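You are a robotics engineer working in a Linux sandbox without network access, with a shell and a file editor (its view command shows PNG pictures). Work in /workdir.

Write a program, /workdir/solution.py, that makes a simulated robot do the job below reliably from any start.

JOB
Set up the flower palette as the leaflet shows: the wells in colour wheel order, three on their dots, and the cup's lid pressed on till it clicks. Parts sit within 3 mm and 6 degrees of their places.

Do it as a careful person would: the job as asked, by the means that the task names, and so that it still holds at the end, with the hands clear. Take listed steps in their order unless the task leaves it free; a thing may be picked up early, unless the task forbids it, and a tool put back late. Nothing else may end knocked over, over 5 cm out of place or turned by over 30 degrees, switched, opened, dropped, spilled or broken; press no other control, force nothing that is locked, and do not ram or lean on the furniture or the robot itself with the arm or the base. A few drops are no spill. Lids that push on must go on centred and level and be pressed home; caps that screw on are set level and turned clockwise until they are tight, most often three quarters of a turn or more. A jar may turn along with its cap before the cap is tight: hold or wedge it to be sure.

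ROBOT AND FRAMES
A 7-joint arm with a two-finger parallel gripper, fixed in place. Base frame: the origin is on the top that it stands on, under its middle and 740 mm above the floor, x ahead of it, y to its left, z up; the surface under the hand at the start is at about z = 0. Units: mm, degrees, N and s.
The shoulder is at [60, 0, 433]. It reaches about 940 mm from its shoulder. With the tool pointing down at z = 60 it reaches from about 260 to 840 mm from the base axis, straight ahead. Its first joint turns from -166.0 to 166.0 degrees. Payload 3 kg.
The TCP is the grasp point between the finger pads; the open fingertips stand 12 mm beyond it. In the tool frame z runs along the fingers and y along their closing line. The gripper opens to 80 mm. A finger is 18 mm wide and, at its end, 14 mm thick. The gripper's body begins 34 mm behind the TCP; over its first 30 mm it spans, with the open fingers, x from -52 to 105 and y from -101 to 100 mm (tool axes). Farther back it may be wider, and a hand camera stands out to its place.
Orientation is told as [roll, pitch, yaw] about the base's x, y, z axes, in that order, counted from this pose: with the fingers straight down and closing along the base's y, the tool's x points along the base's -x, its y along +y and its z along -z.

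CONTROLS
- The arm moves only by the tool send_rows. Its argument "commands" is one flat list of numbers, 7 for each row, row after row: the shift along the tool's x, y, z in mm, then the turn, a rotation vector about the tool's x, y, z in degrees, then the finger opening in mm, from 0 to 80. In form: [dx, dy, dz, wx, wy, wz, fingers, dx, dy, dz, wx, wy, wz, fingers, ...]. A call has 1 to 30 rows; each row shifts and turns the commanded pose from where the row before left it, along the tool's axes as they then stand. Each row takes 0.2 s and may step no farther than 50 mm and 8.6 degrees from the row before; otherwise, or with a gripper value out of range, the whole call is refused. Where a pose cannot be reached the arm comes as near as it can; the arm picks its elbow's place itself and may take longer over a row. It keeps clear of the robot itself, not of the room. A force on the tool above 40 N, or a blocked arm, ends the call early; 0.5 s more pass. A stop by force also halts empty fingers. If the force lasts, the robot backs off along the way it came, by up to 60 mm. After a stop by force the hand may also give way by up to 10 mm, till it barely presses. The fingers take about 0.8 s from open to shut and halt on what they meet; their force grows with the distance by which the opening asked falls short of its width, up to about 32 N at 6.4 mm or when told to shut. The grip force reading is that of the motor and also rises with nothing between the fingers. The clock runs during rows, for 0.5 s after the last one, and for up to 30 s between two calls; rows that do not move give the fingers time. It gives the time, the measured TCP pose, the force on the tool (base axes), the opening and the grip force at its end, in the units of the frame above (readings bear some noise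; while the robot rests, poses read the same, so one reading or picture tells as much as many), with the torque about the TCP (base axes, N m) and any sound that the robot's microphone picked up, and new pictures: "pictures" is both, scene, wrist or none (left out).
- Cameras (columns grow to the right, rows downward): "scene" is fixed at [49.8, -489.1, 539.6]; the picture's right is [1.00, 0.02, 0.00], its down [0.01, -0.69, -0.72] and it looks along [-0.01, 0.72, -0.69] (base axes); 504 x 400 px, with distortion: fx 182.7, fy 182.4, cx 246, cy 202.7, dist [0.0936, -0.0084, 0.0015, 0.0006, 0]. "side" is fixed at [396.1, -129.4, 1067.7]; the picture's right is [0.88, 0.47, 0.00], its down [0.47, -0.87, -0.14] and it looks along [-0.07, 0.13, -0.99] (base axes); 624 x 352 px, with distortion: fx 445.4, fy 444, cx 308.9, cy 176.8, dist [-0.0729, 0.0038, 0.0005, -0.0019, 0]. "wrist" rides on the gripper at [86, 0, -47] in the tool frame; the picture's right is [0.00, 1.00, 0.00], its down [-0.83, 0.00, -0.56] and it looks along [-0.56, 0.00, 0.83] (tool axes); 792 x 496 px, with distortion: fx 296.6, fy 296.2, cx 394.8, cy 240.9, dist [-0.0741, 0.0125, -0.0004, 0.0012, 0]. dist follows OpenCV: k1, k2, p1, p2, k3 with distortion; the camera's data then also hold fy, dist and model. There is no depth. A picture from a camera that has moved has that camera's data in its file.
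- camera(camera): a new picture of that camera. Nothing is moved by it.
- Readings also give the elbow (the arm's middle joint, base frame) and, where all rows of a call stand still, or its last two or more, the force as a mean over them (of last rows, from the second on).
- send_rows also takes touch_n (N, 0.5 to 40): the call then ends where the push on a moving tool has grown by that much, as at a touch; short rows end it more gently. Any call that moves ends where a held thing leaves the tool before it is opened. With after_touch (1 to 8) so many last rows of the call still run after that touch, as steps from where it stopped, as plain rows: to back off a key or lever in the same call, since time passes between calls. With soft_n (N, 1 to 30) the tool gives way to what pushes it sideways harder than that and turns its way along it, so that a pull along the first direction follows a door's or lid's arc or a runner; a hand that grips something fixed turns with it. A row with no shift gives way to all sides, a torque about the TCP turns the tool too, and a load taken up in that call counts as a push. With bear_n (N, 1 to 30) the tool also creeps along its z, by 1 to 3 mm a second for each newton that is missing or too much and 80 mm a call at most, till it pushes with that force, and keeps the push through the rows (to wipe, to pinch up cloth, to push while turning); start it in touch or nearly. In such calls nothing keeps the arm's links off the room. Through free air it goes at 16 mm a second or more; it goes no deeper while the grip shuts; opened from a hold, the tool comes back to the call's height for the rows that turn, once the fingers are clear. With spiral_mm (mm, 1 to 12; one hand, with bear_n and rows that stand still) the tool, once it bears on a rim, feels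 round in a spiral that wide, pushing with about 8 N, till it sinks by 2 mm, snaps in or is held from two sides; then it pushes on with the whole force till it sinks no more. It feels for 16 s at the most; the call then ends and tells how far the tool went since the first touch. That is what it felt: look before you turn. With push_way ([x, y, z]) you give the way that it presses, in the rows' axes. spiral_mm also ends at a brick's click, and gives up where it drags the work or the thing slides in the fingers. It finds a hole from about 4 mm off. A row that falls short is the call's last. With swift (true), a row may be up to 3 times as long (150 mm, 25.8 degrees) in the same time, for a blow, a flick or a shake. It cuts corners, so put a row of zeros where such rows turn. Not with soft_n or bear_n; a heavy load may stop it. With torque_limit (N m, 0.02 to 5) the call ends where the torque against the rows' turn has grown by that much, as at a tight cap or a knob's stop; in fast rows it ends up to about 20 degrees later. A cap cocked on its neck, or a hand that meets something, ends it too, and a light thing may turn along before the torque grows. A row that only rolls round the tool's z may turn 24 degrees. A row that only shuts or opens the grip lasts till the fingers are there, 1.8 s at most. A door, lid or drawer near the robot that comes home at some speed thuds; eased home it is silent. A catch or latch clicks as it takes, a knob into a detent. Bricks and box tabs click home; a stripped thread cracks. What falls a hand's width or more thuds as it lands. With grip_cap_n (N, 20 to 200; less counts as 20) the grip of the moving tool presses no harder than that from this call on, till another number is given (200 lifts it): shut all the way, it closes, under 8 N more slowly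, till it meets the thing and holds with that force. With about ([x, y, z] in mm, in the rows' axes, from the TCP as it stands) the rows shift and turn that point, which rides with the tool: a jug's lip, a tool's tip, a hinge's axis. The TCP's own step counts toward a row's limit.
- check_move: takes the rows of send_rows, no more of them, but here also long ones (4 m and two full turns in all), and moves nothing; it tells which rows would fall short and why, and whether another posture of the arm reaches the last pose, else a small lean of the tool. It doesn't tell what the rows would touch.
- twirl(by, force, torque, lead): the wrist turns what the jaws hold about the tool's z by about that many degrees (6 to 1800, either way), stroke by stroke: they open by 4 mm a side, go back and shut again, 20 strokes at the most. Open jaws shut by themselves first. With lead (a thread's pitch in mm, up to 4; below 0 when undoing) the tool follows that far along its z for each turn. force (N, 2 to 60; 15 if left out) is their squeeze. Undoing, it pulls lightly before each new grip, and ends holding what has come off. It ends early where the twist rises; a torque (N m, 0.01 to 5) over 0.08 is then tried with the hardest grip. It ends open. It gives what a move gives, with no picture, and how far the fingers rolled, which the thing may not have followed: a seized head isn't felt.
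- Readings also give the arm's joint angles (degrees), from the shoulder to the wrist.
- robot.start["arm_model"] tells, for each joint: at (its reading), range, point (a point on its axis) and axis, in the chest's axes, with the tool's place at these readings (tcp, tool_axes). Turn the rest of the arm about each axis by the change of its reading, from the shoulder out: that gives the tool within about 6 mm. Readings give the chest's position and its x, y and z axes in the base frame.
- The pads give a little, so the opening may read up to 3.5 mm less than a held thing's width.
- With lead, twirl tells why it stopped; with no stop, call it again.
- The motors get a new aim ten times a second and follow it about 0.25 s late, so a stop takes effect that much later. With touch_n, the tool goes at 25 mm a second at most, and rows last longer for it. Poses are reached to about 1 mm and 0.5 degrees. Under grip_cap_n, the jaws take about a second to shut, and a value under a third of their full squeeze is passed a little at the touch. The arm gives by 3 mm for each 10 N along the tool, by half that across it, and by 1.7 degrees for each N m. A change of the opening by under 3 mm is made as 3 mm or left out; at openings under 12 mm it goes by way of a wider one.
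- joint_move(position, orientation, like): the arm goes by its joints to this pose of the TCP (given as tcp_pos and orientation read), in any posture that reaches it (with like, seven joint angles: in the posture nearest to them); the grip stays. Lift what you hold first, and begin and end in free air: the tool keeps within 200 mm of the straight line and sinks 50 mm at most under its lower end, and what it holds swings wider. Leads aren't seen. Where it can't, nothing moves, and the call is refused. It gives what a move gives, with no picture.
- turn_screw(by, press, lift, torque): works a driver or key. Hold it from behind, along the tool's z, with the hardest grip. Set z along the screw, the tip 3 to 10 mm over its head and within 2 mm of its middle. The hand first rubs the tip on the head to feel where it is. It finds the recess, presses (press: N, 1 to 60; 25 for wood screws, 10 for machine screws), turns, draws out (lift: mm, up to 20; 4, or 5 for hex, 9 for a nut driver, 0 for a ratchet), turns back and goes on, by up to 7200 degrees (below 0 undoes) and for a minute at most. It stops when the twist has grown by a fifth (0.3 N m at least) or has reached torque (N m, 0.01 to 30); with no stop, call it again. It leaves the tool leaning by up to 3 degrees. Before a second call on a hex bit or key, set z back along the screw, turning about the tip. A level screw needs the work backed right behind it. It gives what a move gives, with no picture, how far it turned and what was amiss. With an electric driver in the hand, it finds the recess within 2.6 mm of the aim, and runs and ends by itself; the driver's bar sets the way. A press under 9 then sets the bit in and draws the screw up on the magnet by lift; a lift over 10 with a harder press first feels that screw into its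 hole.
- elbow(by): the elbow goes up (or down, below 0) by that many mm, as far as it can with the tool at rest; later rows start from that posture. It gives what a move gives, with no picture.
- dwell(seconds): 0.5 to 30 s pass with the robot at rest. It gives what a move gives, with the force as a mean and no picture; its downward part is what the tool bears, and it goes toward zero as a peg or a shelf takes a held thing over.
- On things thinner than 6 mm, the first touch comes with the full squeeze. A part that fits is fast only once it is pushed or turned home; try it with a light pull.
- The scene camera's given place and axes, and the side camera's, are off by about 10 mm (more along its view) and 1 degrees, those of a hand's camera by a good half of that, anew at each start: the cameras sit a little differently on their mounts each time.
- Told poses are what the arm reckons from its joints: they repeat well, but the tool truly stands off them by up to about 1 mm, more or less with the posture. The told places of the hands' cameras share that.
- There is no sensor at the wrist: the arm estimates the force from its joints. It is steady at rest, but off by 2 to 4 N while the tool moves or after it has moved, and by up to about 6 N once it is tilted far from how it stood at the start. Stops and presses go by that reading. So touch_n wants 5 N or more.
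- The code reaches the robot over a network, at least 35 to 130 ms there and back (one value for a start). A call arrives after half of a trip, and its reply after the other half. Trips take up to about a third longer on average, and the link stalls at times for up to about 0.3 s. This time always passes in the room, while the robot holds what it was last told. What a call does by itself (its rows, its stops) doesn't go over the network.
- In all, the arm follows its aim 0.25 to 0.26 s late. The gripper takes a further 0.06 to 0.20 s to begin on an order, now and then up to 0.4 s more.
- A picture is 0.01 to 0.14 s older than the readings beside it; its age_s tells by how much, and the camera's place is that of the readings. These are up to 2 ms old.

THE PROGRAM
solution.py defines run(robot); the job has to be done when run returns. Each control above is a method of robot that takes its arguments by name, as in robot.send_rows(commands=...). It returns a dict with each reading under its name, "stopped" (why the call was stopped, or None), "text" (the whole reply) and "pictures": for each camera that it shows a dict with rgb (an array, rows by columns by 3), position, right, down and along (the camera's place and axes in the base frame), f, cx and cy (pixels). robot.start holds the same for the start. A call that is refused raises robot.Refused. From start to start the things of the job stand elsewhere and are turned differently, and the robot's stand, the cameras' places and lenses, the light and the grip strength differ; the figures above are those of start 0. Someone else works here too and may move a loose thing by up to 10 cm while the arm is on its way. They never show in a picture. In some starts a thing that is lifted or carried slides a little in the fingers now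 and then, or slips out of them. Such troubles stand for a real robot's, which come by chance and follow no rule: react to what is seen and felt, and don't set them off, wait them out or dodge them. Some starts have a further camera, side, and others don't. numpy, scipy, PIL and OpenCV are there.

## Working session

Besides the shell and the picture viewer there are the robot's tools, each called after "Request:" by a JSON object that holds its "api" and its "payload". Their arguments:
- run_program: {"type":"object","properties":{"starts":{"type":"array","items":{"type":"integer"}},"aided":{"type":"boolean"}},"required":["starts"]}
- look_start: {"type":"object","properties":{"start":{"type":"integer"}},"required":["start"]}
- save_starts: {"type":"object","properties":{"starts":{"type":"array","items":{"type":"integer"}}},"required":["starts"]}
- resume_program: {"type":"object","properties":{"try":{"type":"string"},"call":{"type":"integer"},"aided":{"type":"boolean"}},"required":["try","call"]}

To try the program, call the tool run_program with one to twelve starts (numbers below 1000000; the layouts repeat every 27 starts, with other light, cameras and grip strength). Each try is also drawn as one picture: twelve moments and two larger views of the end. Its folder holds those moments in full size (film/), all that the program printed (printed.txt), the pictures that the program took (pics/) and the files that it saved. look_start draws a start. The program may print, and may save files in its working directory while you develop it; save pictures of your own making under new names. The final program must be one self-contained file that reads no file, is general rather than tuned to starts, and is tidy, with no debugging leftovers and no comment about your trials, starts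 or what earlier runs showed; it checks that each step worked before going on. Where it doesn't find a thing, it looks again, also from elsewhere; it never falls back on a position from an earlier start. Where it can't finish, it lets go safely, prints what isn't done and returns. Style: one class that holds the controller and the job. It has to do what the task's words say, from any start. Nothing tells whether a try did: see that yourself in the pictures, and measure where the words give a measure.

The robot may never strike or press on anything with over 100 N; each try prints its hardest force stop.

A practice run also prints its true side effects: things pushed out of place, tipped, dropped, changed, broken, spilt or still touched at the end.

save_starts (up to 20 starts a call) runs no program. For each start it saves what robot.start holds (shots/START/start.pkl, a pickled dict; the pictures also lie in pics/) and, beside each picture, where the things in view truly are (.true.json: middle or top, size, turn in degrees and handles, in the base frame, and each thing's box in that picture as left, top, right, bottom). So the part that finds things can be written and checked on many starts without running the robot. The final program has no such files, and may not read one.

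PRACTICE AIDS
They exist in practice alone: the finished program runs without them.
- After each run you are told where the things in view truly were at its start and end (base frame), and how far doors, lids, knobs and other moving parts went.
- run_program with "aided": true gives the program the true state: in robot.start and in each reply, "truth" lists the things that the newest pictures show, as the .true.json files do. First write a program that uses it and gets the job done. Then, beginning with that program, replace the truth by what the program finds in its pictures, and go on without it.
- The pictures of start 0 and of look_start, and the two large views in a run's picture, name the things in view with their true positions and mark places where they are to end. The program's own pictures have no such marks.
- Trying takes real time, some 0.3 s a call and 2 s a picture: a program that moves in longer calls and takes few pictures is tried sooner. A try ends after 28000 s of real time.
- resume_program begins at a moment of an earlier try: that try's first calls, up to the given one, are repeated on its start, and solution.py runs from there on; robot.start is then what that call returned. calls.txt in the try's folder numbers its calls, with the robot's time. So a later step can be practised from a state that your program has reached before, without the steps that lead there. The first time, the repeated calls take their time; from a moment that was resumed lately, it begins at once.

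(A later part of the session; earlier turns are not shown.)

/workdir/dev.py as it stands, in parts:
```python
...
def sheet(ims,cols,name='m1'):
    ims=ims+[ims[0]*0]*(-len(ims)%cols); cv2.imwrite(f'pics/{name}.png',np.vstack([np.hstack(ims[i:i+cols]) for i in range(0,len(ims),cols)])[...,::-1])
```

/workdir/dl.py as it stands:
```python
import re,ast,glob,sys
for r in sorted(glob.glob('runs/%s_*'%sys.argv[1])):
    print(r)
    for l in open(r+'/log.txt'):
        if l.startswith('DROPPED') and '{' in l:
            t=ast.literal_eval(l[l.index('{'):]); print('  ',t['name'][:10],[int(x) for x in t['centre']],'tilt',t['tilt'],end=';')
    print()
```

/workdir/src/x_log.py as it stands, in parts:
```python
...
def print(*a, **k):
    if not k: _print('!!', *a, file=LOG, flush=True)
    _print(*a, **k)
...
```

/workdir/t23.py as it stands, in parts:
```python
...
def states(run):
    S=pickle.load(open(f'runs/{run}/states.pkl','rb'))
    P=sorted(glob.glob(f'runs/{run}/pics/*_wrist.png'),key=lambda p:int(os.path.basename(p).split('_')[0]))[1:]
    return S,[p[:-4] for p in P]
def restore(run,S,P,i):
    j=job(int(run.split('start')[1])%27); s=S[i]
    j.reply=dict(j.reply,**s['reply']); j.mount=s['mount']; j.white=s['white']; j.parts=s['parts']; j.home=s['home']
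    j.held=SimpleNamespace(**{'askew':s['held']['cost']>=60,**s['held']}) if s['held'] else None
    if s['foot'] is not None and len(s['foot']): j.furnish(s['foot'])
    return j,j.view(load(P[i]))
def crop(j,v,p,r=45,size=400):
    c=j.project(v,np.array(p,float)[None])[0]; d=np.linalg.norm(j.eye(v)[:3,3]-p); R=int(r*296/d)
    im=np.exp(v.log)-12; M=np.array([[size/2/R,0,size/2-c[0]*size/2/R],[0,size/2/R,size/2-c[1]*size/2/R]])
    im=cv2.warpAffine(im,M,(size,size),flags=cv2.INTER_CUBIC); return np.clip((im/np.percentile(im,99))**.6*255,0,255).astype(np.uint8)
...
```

Request:
{"api": "run_program", "payload": {"starts": [45,33,55,57,59,66,70,73], "aided": true}}

```text
start 45: the program ran to its end; ended at 721 s after 514 calls; force stops 0; side effects: none; picture: runs/039_start45/film.png
truly, at the start (base frame, mm): palette base middle [290.0, 122.0, 10.0], turned -86.0 degrees; yellow well middle [300.0, 405.0, 14.0], turned -102.0 degrees; amber well middle [176.0, -208.0, 14.0], turned -81.0 degrees; orange well middle [214.0, 405.0, 14.0], turned -78.0 degrees; red well middle [386.0, 331.0, 14.0], turned -91.0 degrees; rose well middle [300.0, 479.0, 14.0], turned -79.0 degrees; plum well middle [386.0, 479.0, 14.0], turned -92.0 degrees; violet well middle [188.0, -281.0, 14.0], turned -71.0 degrees; ultramarine well middle [214.0, 479.0, 14.0], turned -93.0 degrees; sky blue well middle [300.0, 331.0, 14.0], turned -81.0 degrees; teal well middle [165.0, -135.0, 14.0], turned -85.0 degrees; green well middle [214.0, 331.0, 14.0], turned -82.0 degrees; lime well middle [386.0, 405.0, 14.0], turned -95.0 degrees; round mixing dish middle [298.0, -137.0, 17.0], turned 99.0 degrees; dipper cup middle [276.0, -260.0, 27.0], turned 99.0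 degrees; dipper lid middle [358.0, -247.0, 17.0], turned 99.0 degrees
truly, at the end (base frame, mm): palette base middle [304.0, 122.0, 10.0], turned -87.0 degrees; yellow well middle [397.0, 127.0, 24.0], turned -87.0 degrees; amber well middle [388.0, 80.0, 24.0], turned -117.0 degrees; orange well middle [356.0, 43.0, 24.0], turned -147.0 degrees; red well middle [310.0, 28.0, 24.0], turned -176.0 degrees; rose well middle [262.0, 38.0, 24.0], turned 154.0 degrees; plum well middle [226.0, 69.0, 24.0], turned 123.0 degrees; violet well middle [210.0, 115.0, 24.0], turned 93.0 degrees; ultramarine well middle [219.0, 164.0, 24.0], turned 63.0 degrees; sky blue well middle [252.0, 200.0, 24.0], turned 34.0 degrees; teal well middle [298.0, 215.0, 24.0], turned 3.0 degrees; green well middle [346.0, 205.0, 24.0], turned -27.0 degrees; lime well middle [382.0, 173.0, 24.0], turned -57.0 degrees; round mixing dish middle [304.0, 122.0, 27.0], turned 176.0 degrees; dipper cup middle [304.0, 121.0, 41.0], turned 162.0 degrees; dipper lid middle [304.0, 121.0, 70.0], turned -138.0 degrees
A step didn't work: dropped dish.
A step didn't work: the amber well stands differently than it seemed.
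A step didn't work: dropped orange.
A step didn't work: dropped red.
The palette is set up.
t 721.0 calls 514

start 33: the program ran to its end; ended at 997 s after 619 calls; force stops 0; side effects: none; picture: runs/039_start33/film.png
truly, at the start (base frame, mm): palette base middle [388.0, -14.0, 10.0], turned -134.0 degrees; yellow well middle [605.0, 180.0, 14.0], turned -147.0 degrees; amber well middle [117.0, -167.0, 14.0], turned -133.0 degrees; orange well middle [489.0, 327.0, 10.0], turned -64.0 degrees; red well middle [613.0, 67.0, 14.0], turned -136.0 degrees; rose well middle [657.0, 232.0, 14.0], turned -124.0 degrees; plum well middle [718.0, 172.0, 14.0], turned -137.0 degrees; violet well middle [67.0, -222.0, 14.0], turned -123.0 degrees; ultramarine well middle [596.0, 293.0, 14.0], turned -138.0 degrees; sky blue well middle [552.0, 128.0, 14.0], turned -126.0 degrees; teal well middle [167.0, -113.0, 14.0], turned -137.0 degrees; green well middle [491.0, 189.0, 14.0], turned -127.0 degrees; lime well middle [665.0, 119.0, 14.0], turned -140.0 degrees; round mixing dish middle [248.0, -218.0, 17.0], turned 47.0 degrees; dipper cup middle [139.0, -277.0, 27.0], turned 47.0 degrees; dipper lid middle [200.0, -334.0, 17.0], turned 47.0 degrees
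truly, at the end (base frame, mm): palette base middle [388.0, -14.0, 10.0], turned -134.0 degrees; yellow well middle [455.0, -79.0, 24.0], turned -134.0 degrees; amber well middle [413.0, -104.0, 24.0], turned -164.0 degrees; orange well middle [364.0, -105.0, 24.0], turned 166.0 degrees; red well middle [322.0, -81.0, 24.0], turned 136.0 degrees; rose well middle [298.0, -40.0, 24.0], turned 106.0 degrees; plum well middle [297.0, 9.0, 24.0], turned 76.0 degrees; violet well middle [320.0, 52.0, 24.0], turned 46.0 degrees; ultramarine well middle [405.0, 147.0, 10.0], turned -139.0 degrees; sky blue well middle [410.0, 77.0, 24.0], turned -14.0 degrees; teal well middle [453.0, 54.0, 24.0], turned -44.0 degrees; green well middle [477.0, 12.0, 24.0], turned -74.0 degrees; lime well middle [478.0, -36.0, 24.0], turned -103.0 degrees; round mixing dish middle [388.0, -14.0, 27.0], turned 93.0 degrees; dipper cup middle [388.0, -13.0, 41.0], turned 104.0 degrees; dipper lid middle [388.0, -13.0, 70.0], turned 132.0 degrees
rk: dropped ultramarine.
A step didn't work: the hand has no way to take the ultramarine well to its place.
A step didn't work: the hand has no way to take the ultramarine well to its place.
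A step didn't work: the hand has no way to take the ultramarine well to its place.
A step didn't work: the hand has no way to take the ultramarine well to its place.
A step didn't work: the hand has no way to take the ultramarine well to its place.
A step didn't work: the hand has no way to take the ultramarine well to its place.
A step didn't work: the sky blue well stands differently than it seemed.
A step didn't work: the hand has no way to take the ultramarine well to its place.
A step didn't work: the hand has no way to take the ultramarine well to its place.
A step didn't work: the hand has no way to take the ultramarine well to its place.
A step didn't work: the hand has no way to take the ultramarine well to its place.
A step didn't work: the hand has no way to take the ultramarine well to its place.
A step didn't work: the hand has no way to take the ultramarine well to its place.
A step didn't work: the hand has no way to take the ultramarine well to its place.
A step didn't work: the cup was not where it had been.
A step didn't work: dropped lid.
A step didn't work: the lid was not where it had been.
A step didn't work: the lid was not where it had been.
A step didn't work: the fingers met something above the lid.
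A step didn't work: the lid was not where it had been.
A step didn't work: the lid was not where it had been.
A step didn't work: the lid was not where it had been.
A step didn't work: the hand has no way to take the ultramarine well to its place.
A step didn't work: the hand has no way to take the ultramarine well to its place.
A step didn't work: the hand has no way to take the ultramarine well to its place.
A step didn't work: the hand has no way to take the ultramarine well to its place.
A step didn't work: the hand has no way to take the ultramarine well to its place.
A step didn't work: the hand has no way to take the ultramarine well to its place.
A step didn't work: the hand has no way to take the ultramarine well to its place.
A step didn't work: the fingers met something above the lid.
A step didn't work: the lid was not where it had been.
A step didn't work: the lid was not where it had been.
A step didn't work: the lid was not where it had been.
A step didn't work: the lid didn't click.
Not in place: ultramarine well.
t 996.5 calls 619

start 55: the program ran to its end; ended at 1221 s after 692 calls; force stops 0; side effects: none; picture: runs/039_start55/film.png
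truly, at the start (base frame, mm): palette base middle [280.0, 320.0, 10.0], turned -90.0 degrees; yellow well middle [304.0, 612.0, 14.0], turned -102.0 degrees; amber well middle [215.0, 14.0, 14.0], turned -91.0 degrees; orange well middle [104.0, 630.0, 10.0], turned -133.0 degrees; red well middle [390.0, 537.0, 14.0], turned -91.0 degrees; rose well middle [304.0, 686.0, 14.0], turned -79.0 degrees; plum well middle [390.0, 685.0, 14.0], turned -92.0 degrees; violet well middle [214.0, -60.0, 14.0], turned -81.0 degrees; ultramarine well middle [218.0, 686.0, 14.0], turned -93.0 degrees; sky blue well middle [304.0, 538.0, 14.0], turned -81.0 degrees; teal well middle [216.0, 88.0, 14.0], turned -95.0 degrees; green well middle [124.0, 562.0, 10.0], turned -93.0 degrees; lime well middle [390.0, 611.0, 14.0], turned -95.0 degrees; round mixing dish middle [347.0, 65.0, 17.0], turned 89.0 degrees; dipper cup middle [305.0, -53.0, 27.0], turned 89.0 degrees; dipper lid middle [388.0, -54.0, 17.0], turned 89.0 degrees
truly, at the end (base frame, mm): palette base middle [278.0, 326.0, 10.0], turned -90.0 degrees; yellow well middle [371.0, 325.0, 24.0], turned -90.0 degrees; amber well middle [359.0, 279.0, 24.0], turned -120.0 degrees; orange well middle [325.0, 244.0, 24.0], turned -150.0 degrees; red well middle [278.0, 231.0, 24.0], turned 180.0 degrees; rose well middle [231.0, 244.0, 24.0], turned 150.0 degrees; plum well middle [196.0, 278.0, 24.0], turned 120.0 degrees; violet well middle [184.0, 325.0, 24.0], turned 90.0 degrees; ultramarine well middle [196.0, 372.0, 24.0], turned 60.0 degrees; sky blue well middle [230.0, 408.0, 24.0], turned 30.0 degrees; teal well middle [277.0, 419.0, 24.0], turned 0.0 degrees; green well middle [325.0, 407.0, 24.0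], turned -31.0 degrees; lime well middle [359.0, 373.0, 24.0], turned -59.0 degrees; round mixing dish middle [278.0, 325.0, 27.0], turned 148.0 degrees; dipper cup middle [278.0, 325.0, 41.0], turned -97.0 degrees; dipper lid middle [278.0, 325.0, 70.0], turned 150.0 degrees
A step didn't work: the dish was not where it had been.
A step didn't work: dropped ultramarine.
A step didn't work: dropped lime.
A step didn't work: the hand has no way to take the lime well to its place.
A step didn't work: the hand has no way to take the lime well to its place.
A step didn't work: the hand has no way to take the lime well to its place.
A step didn't work: the hand has no way to take the lime well to its place.
A step didn't work: the hand has no way to take the lime well to its place.
A step didn't work: the hand has no way to take the lime well to its place.
A step didn't work: the hand has no way to take the lime well to its place.
A step didn't work: the hand has no way to take the lime well to its place.
A step didn't work: the hand has no way to take the lime well to its place.
A step didn't work: the hand has no way to take the lime well to its place.
A step didn't work: the hand has no way to take the lime well to its place.
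A step didn't work: the hand has no way to take the lime well to its place.
A step didn't work: the hand has no way to take the lime well to its place.
A step didn't work: dropped cup.
A step didn't work: the fingers missed the cup.
A step didn't work: the fingers missed the cup.
A step didn't work: the fingers missed the cup.
A step didn't work: the cup was not where it had been.
A step didn't work: the hand has no way to take the cup to its place.
A step didn't work: the cup was not where it had been.
A step didn't work: the hand has no way to take the cup to its place.
A step didn't work: the cup was not where it had been.
The palette is set up.
t 1220.8 calls 692

start 57: the program ran to its end; ended at 833 s after 522 calls; force stops 0; side effects: none; picture: runs/039_start57/film.png
truly, at the start (base frame, mm): palette base middle [354.0, -43.0, 10.0], turned -135.0 degrees; yellow well middle [569.0, 145.0, 14.0], turned -147.0 degrees; amber well middle [95.0, -208.0, 14.0], turned -138.0 degrees; orange well middle [443.0, 290.0, 10.0], turned 172.0 degrees; red well middle [578.0, 32.0, 14.0], turned -136.0 degrees; rose well middle [622.0, 197.0, 14.0], turned -124.0 degrees; plum well middle [682.0, 136.0, 14.0], turned -137.0 degrees; violet well middle [40.0, -258.0, 14.0], turned -128.0 degrees; ultramarine well middle [561.0, 258.0, 14.0], turned -138.0 degrees; sky blue well middle [517.0, 93.0, 14.0], turned -126.0 degrees; teal well middle [150.0, -158.0, 14.0], turned -142.0 degrees; green well middle [444.0, 164.0, 14.0], turned 43.0 degrees; lime well middle [630.0, 84.0, 14.0], turned -140.0 degrees; round mixing dish middle [222.0, -270.0, 17.0], turned 42.0 degrees; dipper cup middle [108.0, -320.0, 27.0], turned 42.0 degrees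; dipper lid middle [164.0, -381.0, 17.0], turned 42.0 degrees
truly, at the end (base frame, mm): palette base middle [354.0, -42.0, 10.0], turned -135.0 degrees; yellow well middle [420.0, -109.0, 24.0], turned -135.0 degrees; amber well middle [378.0, -133.0, 24.0], turned -165.0 degrees; orange well middle [329.0, -134.0, 24.0], turned 165.0 degrees; red well middle [287.0, -108.0, 24.0], turned 135.0 degrees; rose well middle [263.0, -66.0, 24.0], turned -74.0 degrees; plum well middle [262.0, -19.0, 24.0], turned 75.0 degrees; violet well middle [287.0, 24.0, 24.0], turned 45.0 degrees; ultramarine well middle [329.0, 48.0, 24.0], turned 14.0 degrees; sky blue well middle [378.0, 48.0, 24.0], turned -16.0 degrees; teal well middle [420.0, 24.0, 24.0], turned -45.0 degrees; green well middle [445.0, -18.0, 24.0], turned -75.0 degrees; lime well middle [444.0, -66.0, 24.0], turned -105.0 degrees; round mixing dish middle [354.0, -43.0, 27.0], turned 91.0 degrees; dipper cup middle [354.0, -43.0, 41.0], turned 116.0 degrees; dipper lid middle [354.0, -43.0, 70.0], turned 173.0 degrees
A step didn't work: the amber well has slid in the fingers.
A step didn't work: dropped rose.
A step didn't work: the hand has no way to take the rose well to its place.
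A step didn't work: the hand has no way to take the rose well to its place.
A step didn't work: the hand has no way to take the rose well to its place.
A step didn't work: the hand has no way to take the rose well to its place.
A step didn't work: dropped sky blue.
A step didn't work: the green well was not where it had been.
A step didn't work: the hand has no way to take the rose well to its place.
A step didn't work: the hand has no way to take the rose well to its place.
A step didn't work: the hand has no way to take the rose well to its place.
A step didn't work: the hand has no way to take the rose well to its place.
A step didn't work: the hand has no way to take the rose well to its place.
A step didn't work: the hand has no way to take the rose well to its place.
A step didn't work: the hand has no way to take the rose well to its place.
A step didn't work: dropped lid.
A step didn't work: the hand has no way to take the rose well to its place.
A step didn't work: the hand has no way to take the rose well to its place.
A step didn't work: the hand has no way to take the rose well to its place.
A step didn't work: the hand has no way to take the rose well to its place.
A step didn't work: the hand has no way to take the rose well to its place.
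A step didn't work: the hand has no way to take the rose well to its place.
A step didn't work: the hand has no way to take the rose well to its place.
Not in place: rose well.
t 832.5 calls 522

start 59: the program ran to its end; ended at 673 s after 461 calls; force stops 0; side effects: none; picture: runs/039_start59/film.png
truly, at the start (base frame, mm): palette base middle [363.0, -42.0, 10.0], turned -136.0 degrees; yellow well middle [569.0, 145.0, 14.0], turned -147.0 degrees; amber well middle [98.0, -198.0, 14.0], turned -140.0 degrees; orange well middle [377.0, 233.0, 10.0], turned -39.0 degrees; red well middle [578.0, 32.0, 14.0], turned -136.0 degrees; rose well middle [622.0, 197.0, 14.0], turned -124.0 degrees; plum well middle [682.0, 136.0, 14.0], turned -137.0 degrees; violet well middle [41.0, -245.0, 14.0], turned -130.0 degrees; ultramarine well middle [561.0, 258.0, 14.0], turned -138.0 degrees; sky blue well middle [517.0, 93.0, 14.0], turned -126.0 degrees; teal well middle [155.0, -151.0, 14.0], turned -144.0 degrees; green well middle [456.0, 153.0, 14.0], turned -127.0 degrees; lime well middle [630.0, 84.0, 14.0], turned -140.0 degrees; round mixing dish middle [222.0, -266.0, 17.0], turned 40.0 degrees; dipper cup middle [106.0, -310.0, 27.0], turned 40.0 degrees; dipper lid middle [159.0, -374.0, 17.0], turned 40.0 degrees
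truly, at the end (base frame, mm): palette base middle [363.0, -42.0, 10.0], turned -136.0 degrees; yellow well middle [428.0, -109.0, 24.0], turned -136.0 degrees; amber well middle [386.0, -134.0, 24.0], turned -166.0 degrees; orange well middle [337.0, -133.0, 24.0], turned 164.0 degrees; red well middle [296.0, -107.0, 24.0], turned 134.0 degrees; rose well middle [271.0, -65.0, 24.0], turned 104.0 degrees; plum well middle [273.0, -16.0, 24.0], turned 74.0 degrees; violet well middle [298.0, 26.0, 24.0], turned 44.0 degrees; ultramarine well middle [340.0, 50.0, 24.0], turned 14.0 degrees; sky blue well middle [388.0, 48.0, 24.0], turned -16.0 degrees; teal well middle [430.0, 22.0, 24.0], turned -46.0 degrees; green well middle [453.0, -19.0, 24.0], turned -76.0 degrees; lime well middle [453.0, -68.0, 24.0], turned -106.0 degrees; round mixing dish middle [363.0, -42.0, 27.0], turned 83.0 degrees; dipper cup middle [364.0, -43.0, 41.0], turned 113.0 degrees; dipper lid middle [364.0, -43.0, 70.0], turned 144.0 degrees
A step didn't work: dropped rose.
A step didn't work: the rose well stands differently than it seemed.
A step didn't work: the rose well stands differently than it seemed.
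A step didn't work: the rose well stands differently than it seemed.
A step didn't work: the hand has no way to take the rose well to its place.
A step didn't work: the hand has no way to take the rose well to its place.
A step didn't work: dropped sky blue.
The palette is set up.
t 673.0 calls 461

start 66: the program ran to its end; ended at 1193 s after 696 calls; force stops 2, the hardest at 40 N; side effects: none; picture: runs/039_start66/film.png
truly, at the start (base frame, mm): palette base middle [361.0, -60.0, 10.0], turned -133.0 degrees; yellow well middle [569.0, 145.0, 14.0], turned -147.0 degrees; amber well middle [52.0, -223.0, 14.0], turned -128.0 degrees; orange well middle [483.0, 218.0, 14.0], turned 116.0 degrees; red well middle [578.0, 32.0, 14.0], turned -136.0 degrees; rose well middle [622.0, 197.0, 14.0], turned -124.0 degrees; plum well middle [682.0, 136.0, 14.0], turned -137.0 degrees; violet well middle [7.0, -281.0, 14.0], turned -118.0 degrees; ultramarine well middle [561.0, 258.0, 14.0], turned -138.0 degrees; sky blue well middle [517.0, 93.0, 14.0], turned -126.0 degrees; teal well middle [98.0, -164.0, 14.0], turned -132.0 degrees; green well middle [378.0, 216.0, 10.0], turned -13.0 degrees; lime well middle [630.0, 84.0, 14.0], turned -140.0 degrees; round mixing dish middle [188.0, -262.0, 17.0], turned 52.0 degrees; dipper cup middle [83.0, -331.0, 27.0], turned 52.0 degrees; dipper lid middle [149.0, -382.0, 17.0], turned 52.0 degrees
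truly, at the end (base frame, mm): palette base middle [361.0, -59.0, 10.0], turned -133.0 degrees; yellow well middle [429.0, -123.0, 24.0], turned -133.0 degrees; amber well middle [388.0, -149.0, 24.0], turned -163.0 degrees; orange well middle [339.0, -150.0, 24.0], turned 167.0 degrees; red well middle [296.0, -129.0, 24.0], turned 137.0 degrees; rose well middle [271.0, -87.0, 24.0], turned 107.0 degrees; plum well middle [209.0, -155.0, 10.0], turned 49.0 degrees; violet well middle [293.0, 5.0, 24.0], turned 47.0 degrees; ultramarine well middle [334.0, 30.0, 24.0], turned 17.0 degrees; sky blue well middle [382.0, 33.0, 24.0], turned -13.0 degrees; teal well middle [424.0, 9.0, 24.0], turned -43.0 degrees; green well middle [450.0, -32.0, 24.0], turned -73.0 degrees; lime well middle [452.0, -80.0, 24.0], turned -103.0 degrees; round mixing dish middle [361.0, -59.0, 27.0], turned 99.0 degrees; dipper cup middle [362.0, -59.0, 41.0], turned 121.0 degrees; dipper lid middle [362.0, -59.0, 70.0], turned 129.0 degrees
A step didn't work: dropped plum.
A step didn't work: the hand has no way to take the plum well to its place.
A step didn't work: the plum well stands differently than it seemed.
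A step didn't work: the plum well slipped out of the fingers.
A step didn't work: the fingers met something above the plum well.
A step didn't work: the fingers met something above the plum well.
A step didn't work: the plum well stands differently than it seemed.
A step didn't work: dropped green.
A step didn't work: the fingers met something above the plum well.
A step didn't work: the fingers met something above the plum well.
A step didn't work: the fingers met something above the plum well.
A step didn't work: the plum well stands differently than it seemed.
A step didn't work: the fingers met something above the plum well.
A step didn't work: the plum well stands differently than it seemed.
A step didn't work: the fingers met something above the plum well.
A step didn't work: dropped cup.
A step didn't work: the fingers met something above the plum well.
A step didn't work: the fingers met something above the plum well.
A step didn't work: the plum well stands differently than it seemed.
A step didn't work: the fingers met something above the plum well.
A step didn't work: the plum well stands differently than it seemed.
A step didn't work: the fingers met something above the plum well.
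A step didn't work: the plum well stands differently than it seemed.
Not in place: plum well.
t 1193.1 calls 696

start 70: the program ran to its end; ended at 989 s after 591 calls; force stops 0; side effects: none; picture: runs/039_start70/film.png
truly, at the start (base frame, mm): palette base middle [365.0, -67.0, 10.0], turned -137.0 degrees; yellow well middle [569.0, 145.0, 14.0], turned -147.0 degrees; amber well middle [66.0, -205.0, 14.0], turned -130.0 degrees; orange well middle [508.0, 206.0, 14.0], turned -123.0 degrees; red well middle [578.0, 32.0, 14.0], turned -136.0 degrees; rose well middle [622.0, 197.0, 14.0], turned -124.0 degrees; plum well middle [682.0, 136.0, 14.0], turned -137.0 degrees; violet well middle [19.0, -261.0, 14.0], turned -120.0 degrees; ultramarine well middle [561.0, 258.0, 14.0], turned -138.0 degrees; sky blue well middle [517.0, 93.0, 14.0], turned -126.0 degrees; teal well middle [114.0, -148.0, 14.0], turned -134.0 degrees; green well middle [389.0, 236.0, 10.0], turned -128.0 degrees; lime well middle [630.0, 84.0, 14.0], turned -140.0 degrees; round mixing dish middle [200.0, -249.0, 17.0], turned 50.0 degrees; dipper cup middle [94.0, -314.0, 27.0], turned 50.0 degrees; dipper lid middle [157.0, -367.0, 17.0], turned 50.0 degrees
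truly, at the end (base frame, mm): palette base middle [365.0, -67.0, 10.0], turned -137.0 degrees; yellow well middle [429.0, -135.0, 24.0], turned -137.0 degrees; amber well middle [386.0, -158.0, 24.0], turned -167.0 degrees; orange well middle [338.0, -157.0, 24.0], turned 163.0 degrees; red well middle [296.0, -131.0, 24.0], turned 134.0 degrees; rose well middle [274.0, -89.0, 24.0], turned 103.0 degrees; plum well middle [275.0, -40.0, 24.0], turned 74.0 degrees; violet well middle [301.0, 1.0, 24.0], turned 43.0 degrees; ultramarine well middle [344.0, 24.0, 24.0], turned 13.0 degrees; sky blue well middle [392.0, 22.0, 24.0], turned -16.0 degrees; teal well middle [434.0, -3.0, 24.0], turned -47.0 degrees; green well middle [457.0, -46.0, 24.0], turned -77.0 degrees; lime well middle [454.0, -94.0, 24.0], turned -107.0 degrees; round mixing dish middle [365.0, -68.0, 27.0], turned 94.0 degrees; dipper cup middle [365.0, -69.0, 41.0], turned 128.0 degrees; dipper lid middle [365.0, -69.0, 71.0], turned 116.0 degrees
A step didn't work: dropped rose.
A step didn't work: the rose well slipped out of the fingers.
A step didn't work: dropped teal.
A step didn't work: the lime well stands differently than it seemed.
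A step didn't work: dropped lid.
Not in place: lid.
t 988.6 calls 591

start 73: the program ran to its end; ended at 656 s after 488 calls; force stops 0; side effects: none; picture: runs/039_start73/film.png
truly, at the start (base frame, mm): palette base middle [220.0, -194.0, 10.0], turned -133.0 degrees; yellow well middle [428.0, 3.0, 14.0], turned -147.0 degrees; amber well middle [-84.0, -325.0, 14.0], turned -131.0 degrees; orange well middle [277.0, 147.0, 10.0], turned -81.0 degrees; red well middle [436.0, -110.0, 14.0], turned -136.0 degrees; rose well middle [480.0, 56.0, 14.0], turned -124.0 degrees; plum well middle [541.0, -5.0, 14.0], turned -137.0 degrees; violet well middle [-132.0, -381.0, 14.0], turned -121.0 degrees; ultramarine well middle [419.0, 117.0, 14.0], turned -138.0 degrees; sky blue well middle [375.0, -49.0, 14.0], turned -126.0 degrees; teal well middle [-35.0, -269.0, 14.0], turned -135.0 degrees; green well middle [315.0, 12.0, 14.0], turned -127.0 degrees; lime well middle [489.0, -57.0, 14.0], turned -140.0 degrees; round mixing dish middle [50.0, -371.0, 17.0], turned 49.0 degrees; dipper cup middle [-58.0, -434.0, 27.0], turned 49.0 degrees; dipper lid middle [5.0, -488.0, 17.0], turned 49.0 degrees
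truly, at the end (base frame, mm): palette base middle [240.0, -215.0, 10.0], turned -132.0 degrees; yellow well middle [310.0, -277.0, 24.0], turned -132.0 degrees; amber well middle [269.0, -304.0, 24.0], turned -162.0 degrees; orange well middle [221.0, -307.0, 24.0], turned 168.0 degrees; red well middle [178.0, -285.0, 24.0], turned 138.0 degrees; rose well middle [151.0, -245.0, 24.0], turned 108.0 degrees; plum well middle [148.0, -196.0, 24.0], turned 78.0 degrees; violet well middle [170.0, -152.0, 24.0], turned 48.0 degrees; ultramarine well middle [210.0, -125.0, 24.0], turned 19.0 degrees; sky blue well middle [260.0, -123.0, 24.0], turned -12.0 degrees; teal well middle [303.0, -145.0, 24.0], turned -42.0 degrees; green well middle [329.0, -186.0, 24.0], turned -72.0 degrees; lime well middle [332.0, -235.0, 24.0], turned -102.0 degrees; round mixing dish middle [240.0, -215.0, 27.0], turned 85.0 degrees; dipper cup middle [240.0, -215.0, 41.0], turned 101.0 degrees; dipper lid middle [240.0, -215.0, 70.0], turned 157.0 degrees
A step didn't work: dropped dish.
A step didn't work: dropped plum.
A step didn't work: dropped lime.
The palette is set up.
t 656.4 calls 488
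```

```bash
cd /workdir; python3 dl.py 039 | grep -A1 "start33\|start66\|start70\|start55\|start59"; grep -n -B6 "passed its limit\|above 40\|force on the tool" runs/039_start66/log.txt | cut -c1-220 | head -30; grep "^PLAN plum" runs/039_start66/log.txt | cut -c1-70; grep -B5 "met something" runs/039_start66/log.txt | cut -c1-150 | head -24; grep "spot ultra" runs/039_start33/log.txt | tail -3;  grep "spot lime" runs/039_start55/log.txt | tail -8; grep "spot rose" runs/039_start57/log.txt | tail -2
```

```text
runs/039_start33
   orange wel [500, 142, 14] tilt 0;   ultramarin [405, 147, 10] tilt 180;   dipper lid [386, -61, 42] tilt 13;
--
runs/039_start55
   ultramarin [207, 592, 14] tilt 0;   lime well [365, 393, 28] tilt 15;   dipper cup [277, 326, 54] tilt 54;
--
runs/039_start59
   rose well [401, -42, 40] tilt 63;   sky blue w [495, 82, 14] tilt 0;
runs/039_start66
   plum well [225, 23, 16] tilt 90;   green well [569, 52, 20] tilt 90;   dipper cup [170, -251, 26] tilt 90;
runs/039_start70
   rose well [575, 75, 20] tilt 90;   teal well [151, -207, 14] tilt 0;   dipper lid [365, -69, 71] tilt 0;
924-    match plum q0.72 d [-5.9 -6.3 0.7 -0.2 -1.2 -0.0] tilt 180 err [1.6 -1.2 19.4 0.6]
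925-    match plum q0.72 d [-6.7 5.0 0.6 -0.2 -1.2 -0.1] tilt 180 err [1.7 -1.3 19.5 0.6]
926-    match plum q0.57 d [-2.5 -2.4 -1.4 -2.2 -0.3 -1.6] tilt 180 err [9.6 -6.4 21.5 2.6]
927-    match plum q0.62 d [4.0 -5.5 0.2 -0.1 1.0 0.2] tilt 180 err [0.6 -0.3 19.9 0.5]
928-    match plum q0.59 d [1.0 0.3 2.1 -0.7 -0.5 0.2] tilt 180 err [-5.5 5.3 18.0 1.1]
929-  478 s t805.8 [213.2 -159.2 41.8] F [-1 1 -1] w47.1 q [-44 32 -2 159 -5 18 -180]   
930:  479 s t807.3 [212.7 -158.9 29.1] F [-1 1 2] w47.1 q [-44 35 -2 158 -5 16 -180] {'touch_n': 7} stopped in row 5: the force on the tool passed its limit at 40 N (the readings are from after the stop) 
--
1257-    match plum q0.62 d [-2.2 -5.5 -3.7 -0.4 1.5 2.7] tilt 180 err [1.3 -3.1 15.4 1.0]
1258-    match plum q0.71 d [-4.5 5.7 2.4 -1.4 -1.5 1.1] tilt 180 err [0.6 -2.5 17.2 1.7]
1259-    match plum q0.68 d [-3.6 5.9 -4.4 -1.9 1.0 2.8] tilt 180 err [0.8 -2.9 16.1 2.5]
1260-    match plum q0.58 d [-5.6 -1.2 -0.2 -0.4 1.0 -2.7] tilt 180 err [4.1 -4.4 11.7 0.4]
1261-    match plum q0.71 d [5.4 -5.1 0.8 -0.8 1.3 2.2] tilt 180 err [-1.0 -0.6 19.6 1.3]
1262-  638 s t1079.7 [211.9 -158.6 41.8] F [-1 1 1] w46.8 q [-43 32 -2 161 -1 15 -3]   
1263:  639 s t1081.3 [211.1 -158.2 28.9] F [0 -0 2] w46.8 q [-43 35 -2 160 -1 13 -3] {'touch_n': 7} stopped in row 6: the force on the tool passed its limit at 40 N (the readings are from after the stop) 
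PLAN plum [6.0 0.0 22.4 0.0 -30.0 0.0] cost 253  0.2s
PLAN plum [0.0 -4.9 3.7 90.0 38.0 180.0] cost 408 via 0.9s
PLAN plum [0.1 -6.2 15.0 -89.0 50.9 -0.0] cost 307 via 0.5s
PLAN plum [3.8 0.0 2.9 -180.0 28.0 -180.0] cost 763 via 1.0s
PLAN plum [3.8 0.0 2.9 -0.0 -28.0 180.0] cost 260 via 0.9s
PLAN plum [3.8 0.0 2.9 -0.0 -28.0 180.0] cost 233 via 0.7s
PLAN plum [3.8 0.0 2.9 180.0 28.0 180.0] cost 800 via 0.9s
PLAN plum [3.8 0.0 2.9 180.0 28.0 180.0] cost 263 via 0.9s
PLAN plum [3.8 0.0 2.9 0.0 -28.0 180.0] cost 241 via 0.8s
PLAN plum [3.8 0.0 2.9 0.0 -28.0 180.0] cost 224 via 1.0s
PLAN plum [2.1 -0.0 2.3 0.0 -15.0 180.0] cost 206 via 0.6s
PLAN plum [3.8 0.0 2.9 0.0 -28.0 180.0] cost 220 via 0.8s
PLAN plum [0.0 -0.0 2.0 0.0 0.0 180.0] cost 368 via 0.5s
PLAN plum [3.8 0.0 2.9 0.0 -28.0 180.0] cost 834 via 0.6s
PLAN plum [3.8 0.0 2.9 180.0 28.0 180.0] cost 280 via 0.7s
PLAN plum [3.8 0.0 2.9 0.0 -28.0 180.0] cost 250 via 0.6s
PLAN plum [2.1 -0.0 2.3 0.0 -15.0 180.0] cost 221 via 0.6s
PLAN plum [3.8 0.0 2.9 0.0 -28.0 180.0] cost 245 via 0.6s
PLAN plum [0.0 0.0 2.0 0.0 0.0 -180.0] cost 355 via 0.4s
PLAN plum [3.8 0.0 2.9 0.0 -28.0 180.0] cost 237 via 0.6s
    spot plum [208.9 -156.3 22.9 -40.7 -3.6 179.0] q0.85
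    spot violet [7.4 -282.7 4.0 -28.0 -0.0 -0.0] q0.59
    spot teal [97.1 -166.0 2.2 -42.2 0.0 0.0] q0.77
    spot cup [81.9 -335.3 0.8 -0.0 0.0 -0.0] q0.69
    spot lid [149.4 -383.9 2.7 0.0 -0.0 -0.0] q0.74
!! A step didn't work: the fingers met something above the plum well.
--
    spot plum [208.9 -156.2 23.0 -41.1 -5.5 -179.5] q0.85
    spot violet [5.4 -283.8 2.1 -28.4 0.0 -0.0] q0.59
    spot teal [97.1 -165.9 2.1 -42.3 0.0 -0.0] q0.78
    spot cup [82.2 -334.9 0.9 -0.0 0.0 -0.0] q0.71
    spot lid [149.7 -383.4 2.9 0.0 -0.0 0.0] q0.79
!! A step didn't work: the fingers met something above the plum well.
--
  458 j t763.3 [261.7 -176.4 128.6] F [-1 0 1] w47.1 q [-33 13 -5 160 -13 34 -6]   
  459 s t764.1 [261.2 -176.4 128.3] F [-0 0 1] w47.1 q [-33 13 -5 160 -13 34 -6] {'pictures': 'wrist'}  
    spot plum [209.2 -156.3 22.3 -40.7 -2.9 179.8] q0.86
    spot cup [82.8 -334.2 1.5 -0.0 0.0 -0.0] q0.67
    spot lid [149.6 -383.7 2.6 0.0 -0.0 0.0] q0.79
!! A step didn't work: the fingers met something above the plum well.
--
  470 j t785.3 [240.7 -202.1 129.1] F [-1 -0 0] w47.1 q [-44 13 -4 159 6 35 0]   
  471 s t786.1 [240.6 -202.0 128.7] F [-1 -0 0] w47.1 q [-44 13 -4 159 6 35 0] {'pictures': 'wrist'}  
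    spot plum [208.9 -156.1 23.3 -40.8 -4.8 179.7] q0.85
    spot ultramarine [405.4 148.1 19.0 132.1 -1.1 177.6] q0.72
    spot ultramarine [405.2 147.5 19.3 131.9 -0.8 178.0] q0.72
    spot ultramarine [405.0 147.2 19.4 131.4 -0.5 178.5] q0.70
    spot lime [363.8 394.8 8.0 26.6 0.0 -0.0] q0.62
    spot lime [363.4 394.5 9.2 27.5 0.0 0.0] q0.66
    spot lime [366.9 396.0 8.5 27.9 -0.0 -0.0] q0.55
    spot lime [363.0 395.2 9.1 26.6 -0.0 -0.0] q0.60
    spot lime [363.1 394.9 8.1 27.2 0.0 0.0] q0.63
    spot lime [367.0 401.6 11.2 28.2 5.3 -9.4] q0.52
    spot lime [367.8 400.5 13.1 26.7 5.3 -12.4] q0.55
    spot lime [362.1 399.1 17.9 28.7 8.8 -9.3] q0.53
    spot rose [262.6 -65.5 35.9 -164.2 0.6 178.7] q0.83
    spot rose [262.9 -65.4 35.7 -164.2 -1.1 -179.9] q0.83
```

```bash
cd /workdir && cat > t56.py <<'E'
exec(open("t23.py").read().split("if __name__")[0])
ims=[]
for run,n in (('039_start33','ultramarine well'),('039_start66','plum well'),('039_start55','lime well'),('039_start70','dipper lid')):
    S,P=states(run); I=[i for i,s in enumerate(S[:len(P)]) if s['caller']=='look_at' and i>60 and n in s['truth'] and np.linalg.norm(np.array(s['truth'][n]['centre'])-s['told'][:3,3])<230]
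    for i in (I[1],I[-2]) if len(I)>2 else I:
        j,v=restore(run,S,P,i); ims.append(crop(j,v,S[i]['truth'][n]['centre'],110,330)); print(run,i,S[i]['truth'][n]['centre'],S[i]['truth'][n]['tilt'])
sheet(ims,4)
E
python3 t56.py
```

```text
039_start33 66 [405.0, 147.0, 10.0] 180
039_start33 146 [405.0, 147.0, 10.0] 180
039_start66 65 [209.0, -155.0, 10.0] 180
039_start66 164 [209.0, -155.0, 10.0] 180
039_start55 95 [365.0, 393.0, 28.0] 15
039_start55 160 [363.0, 401.0, 28.0] 13
039_start70 117 [365.0, -69.0, 71.0] 0
039_start70 152 [365.0, -69.0, 71.0] 0<string>:16: RuntimeWarning: invalid value encountered in power
<string>:16: RuntimeWarning: invalid value encountered in cast
```

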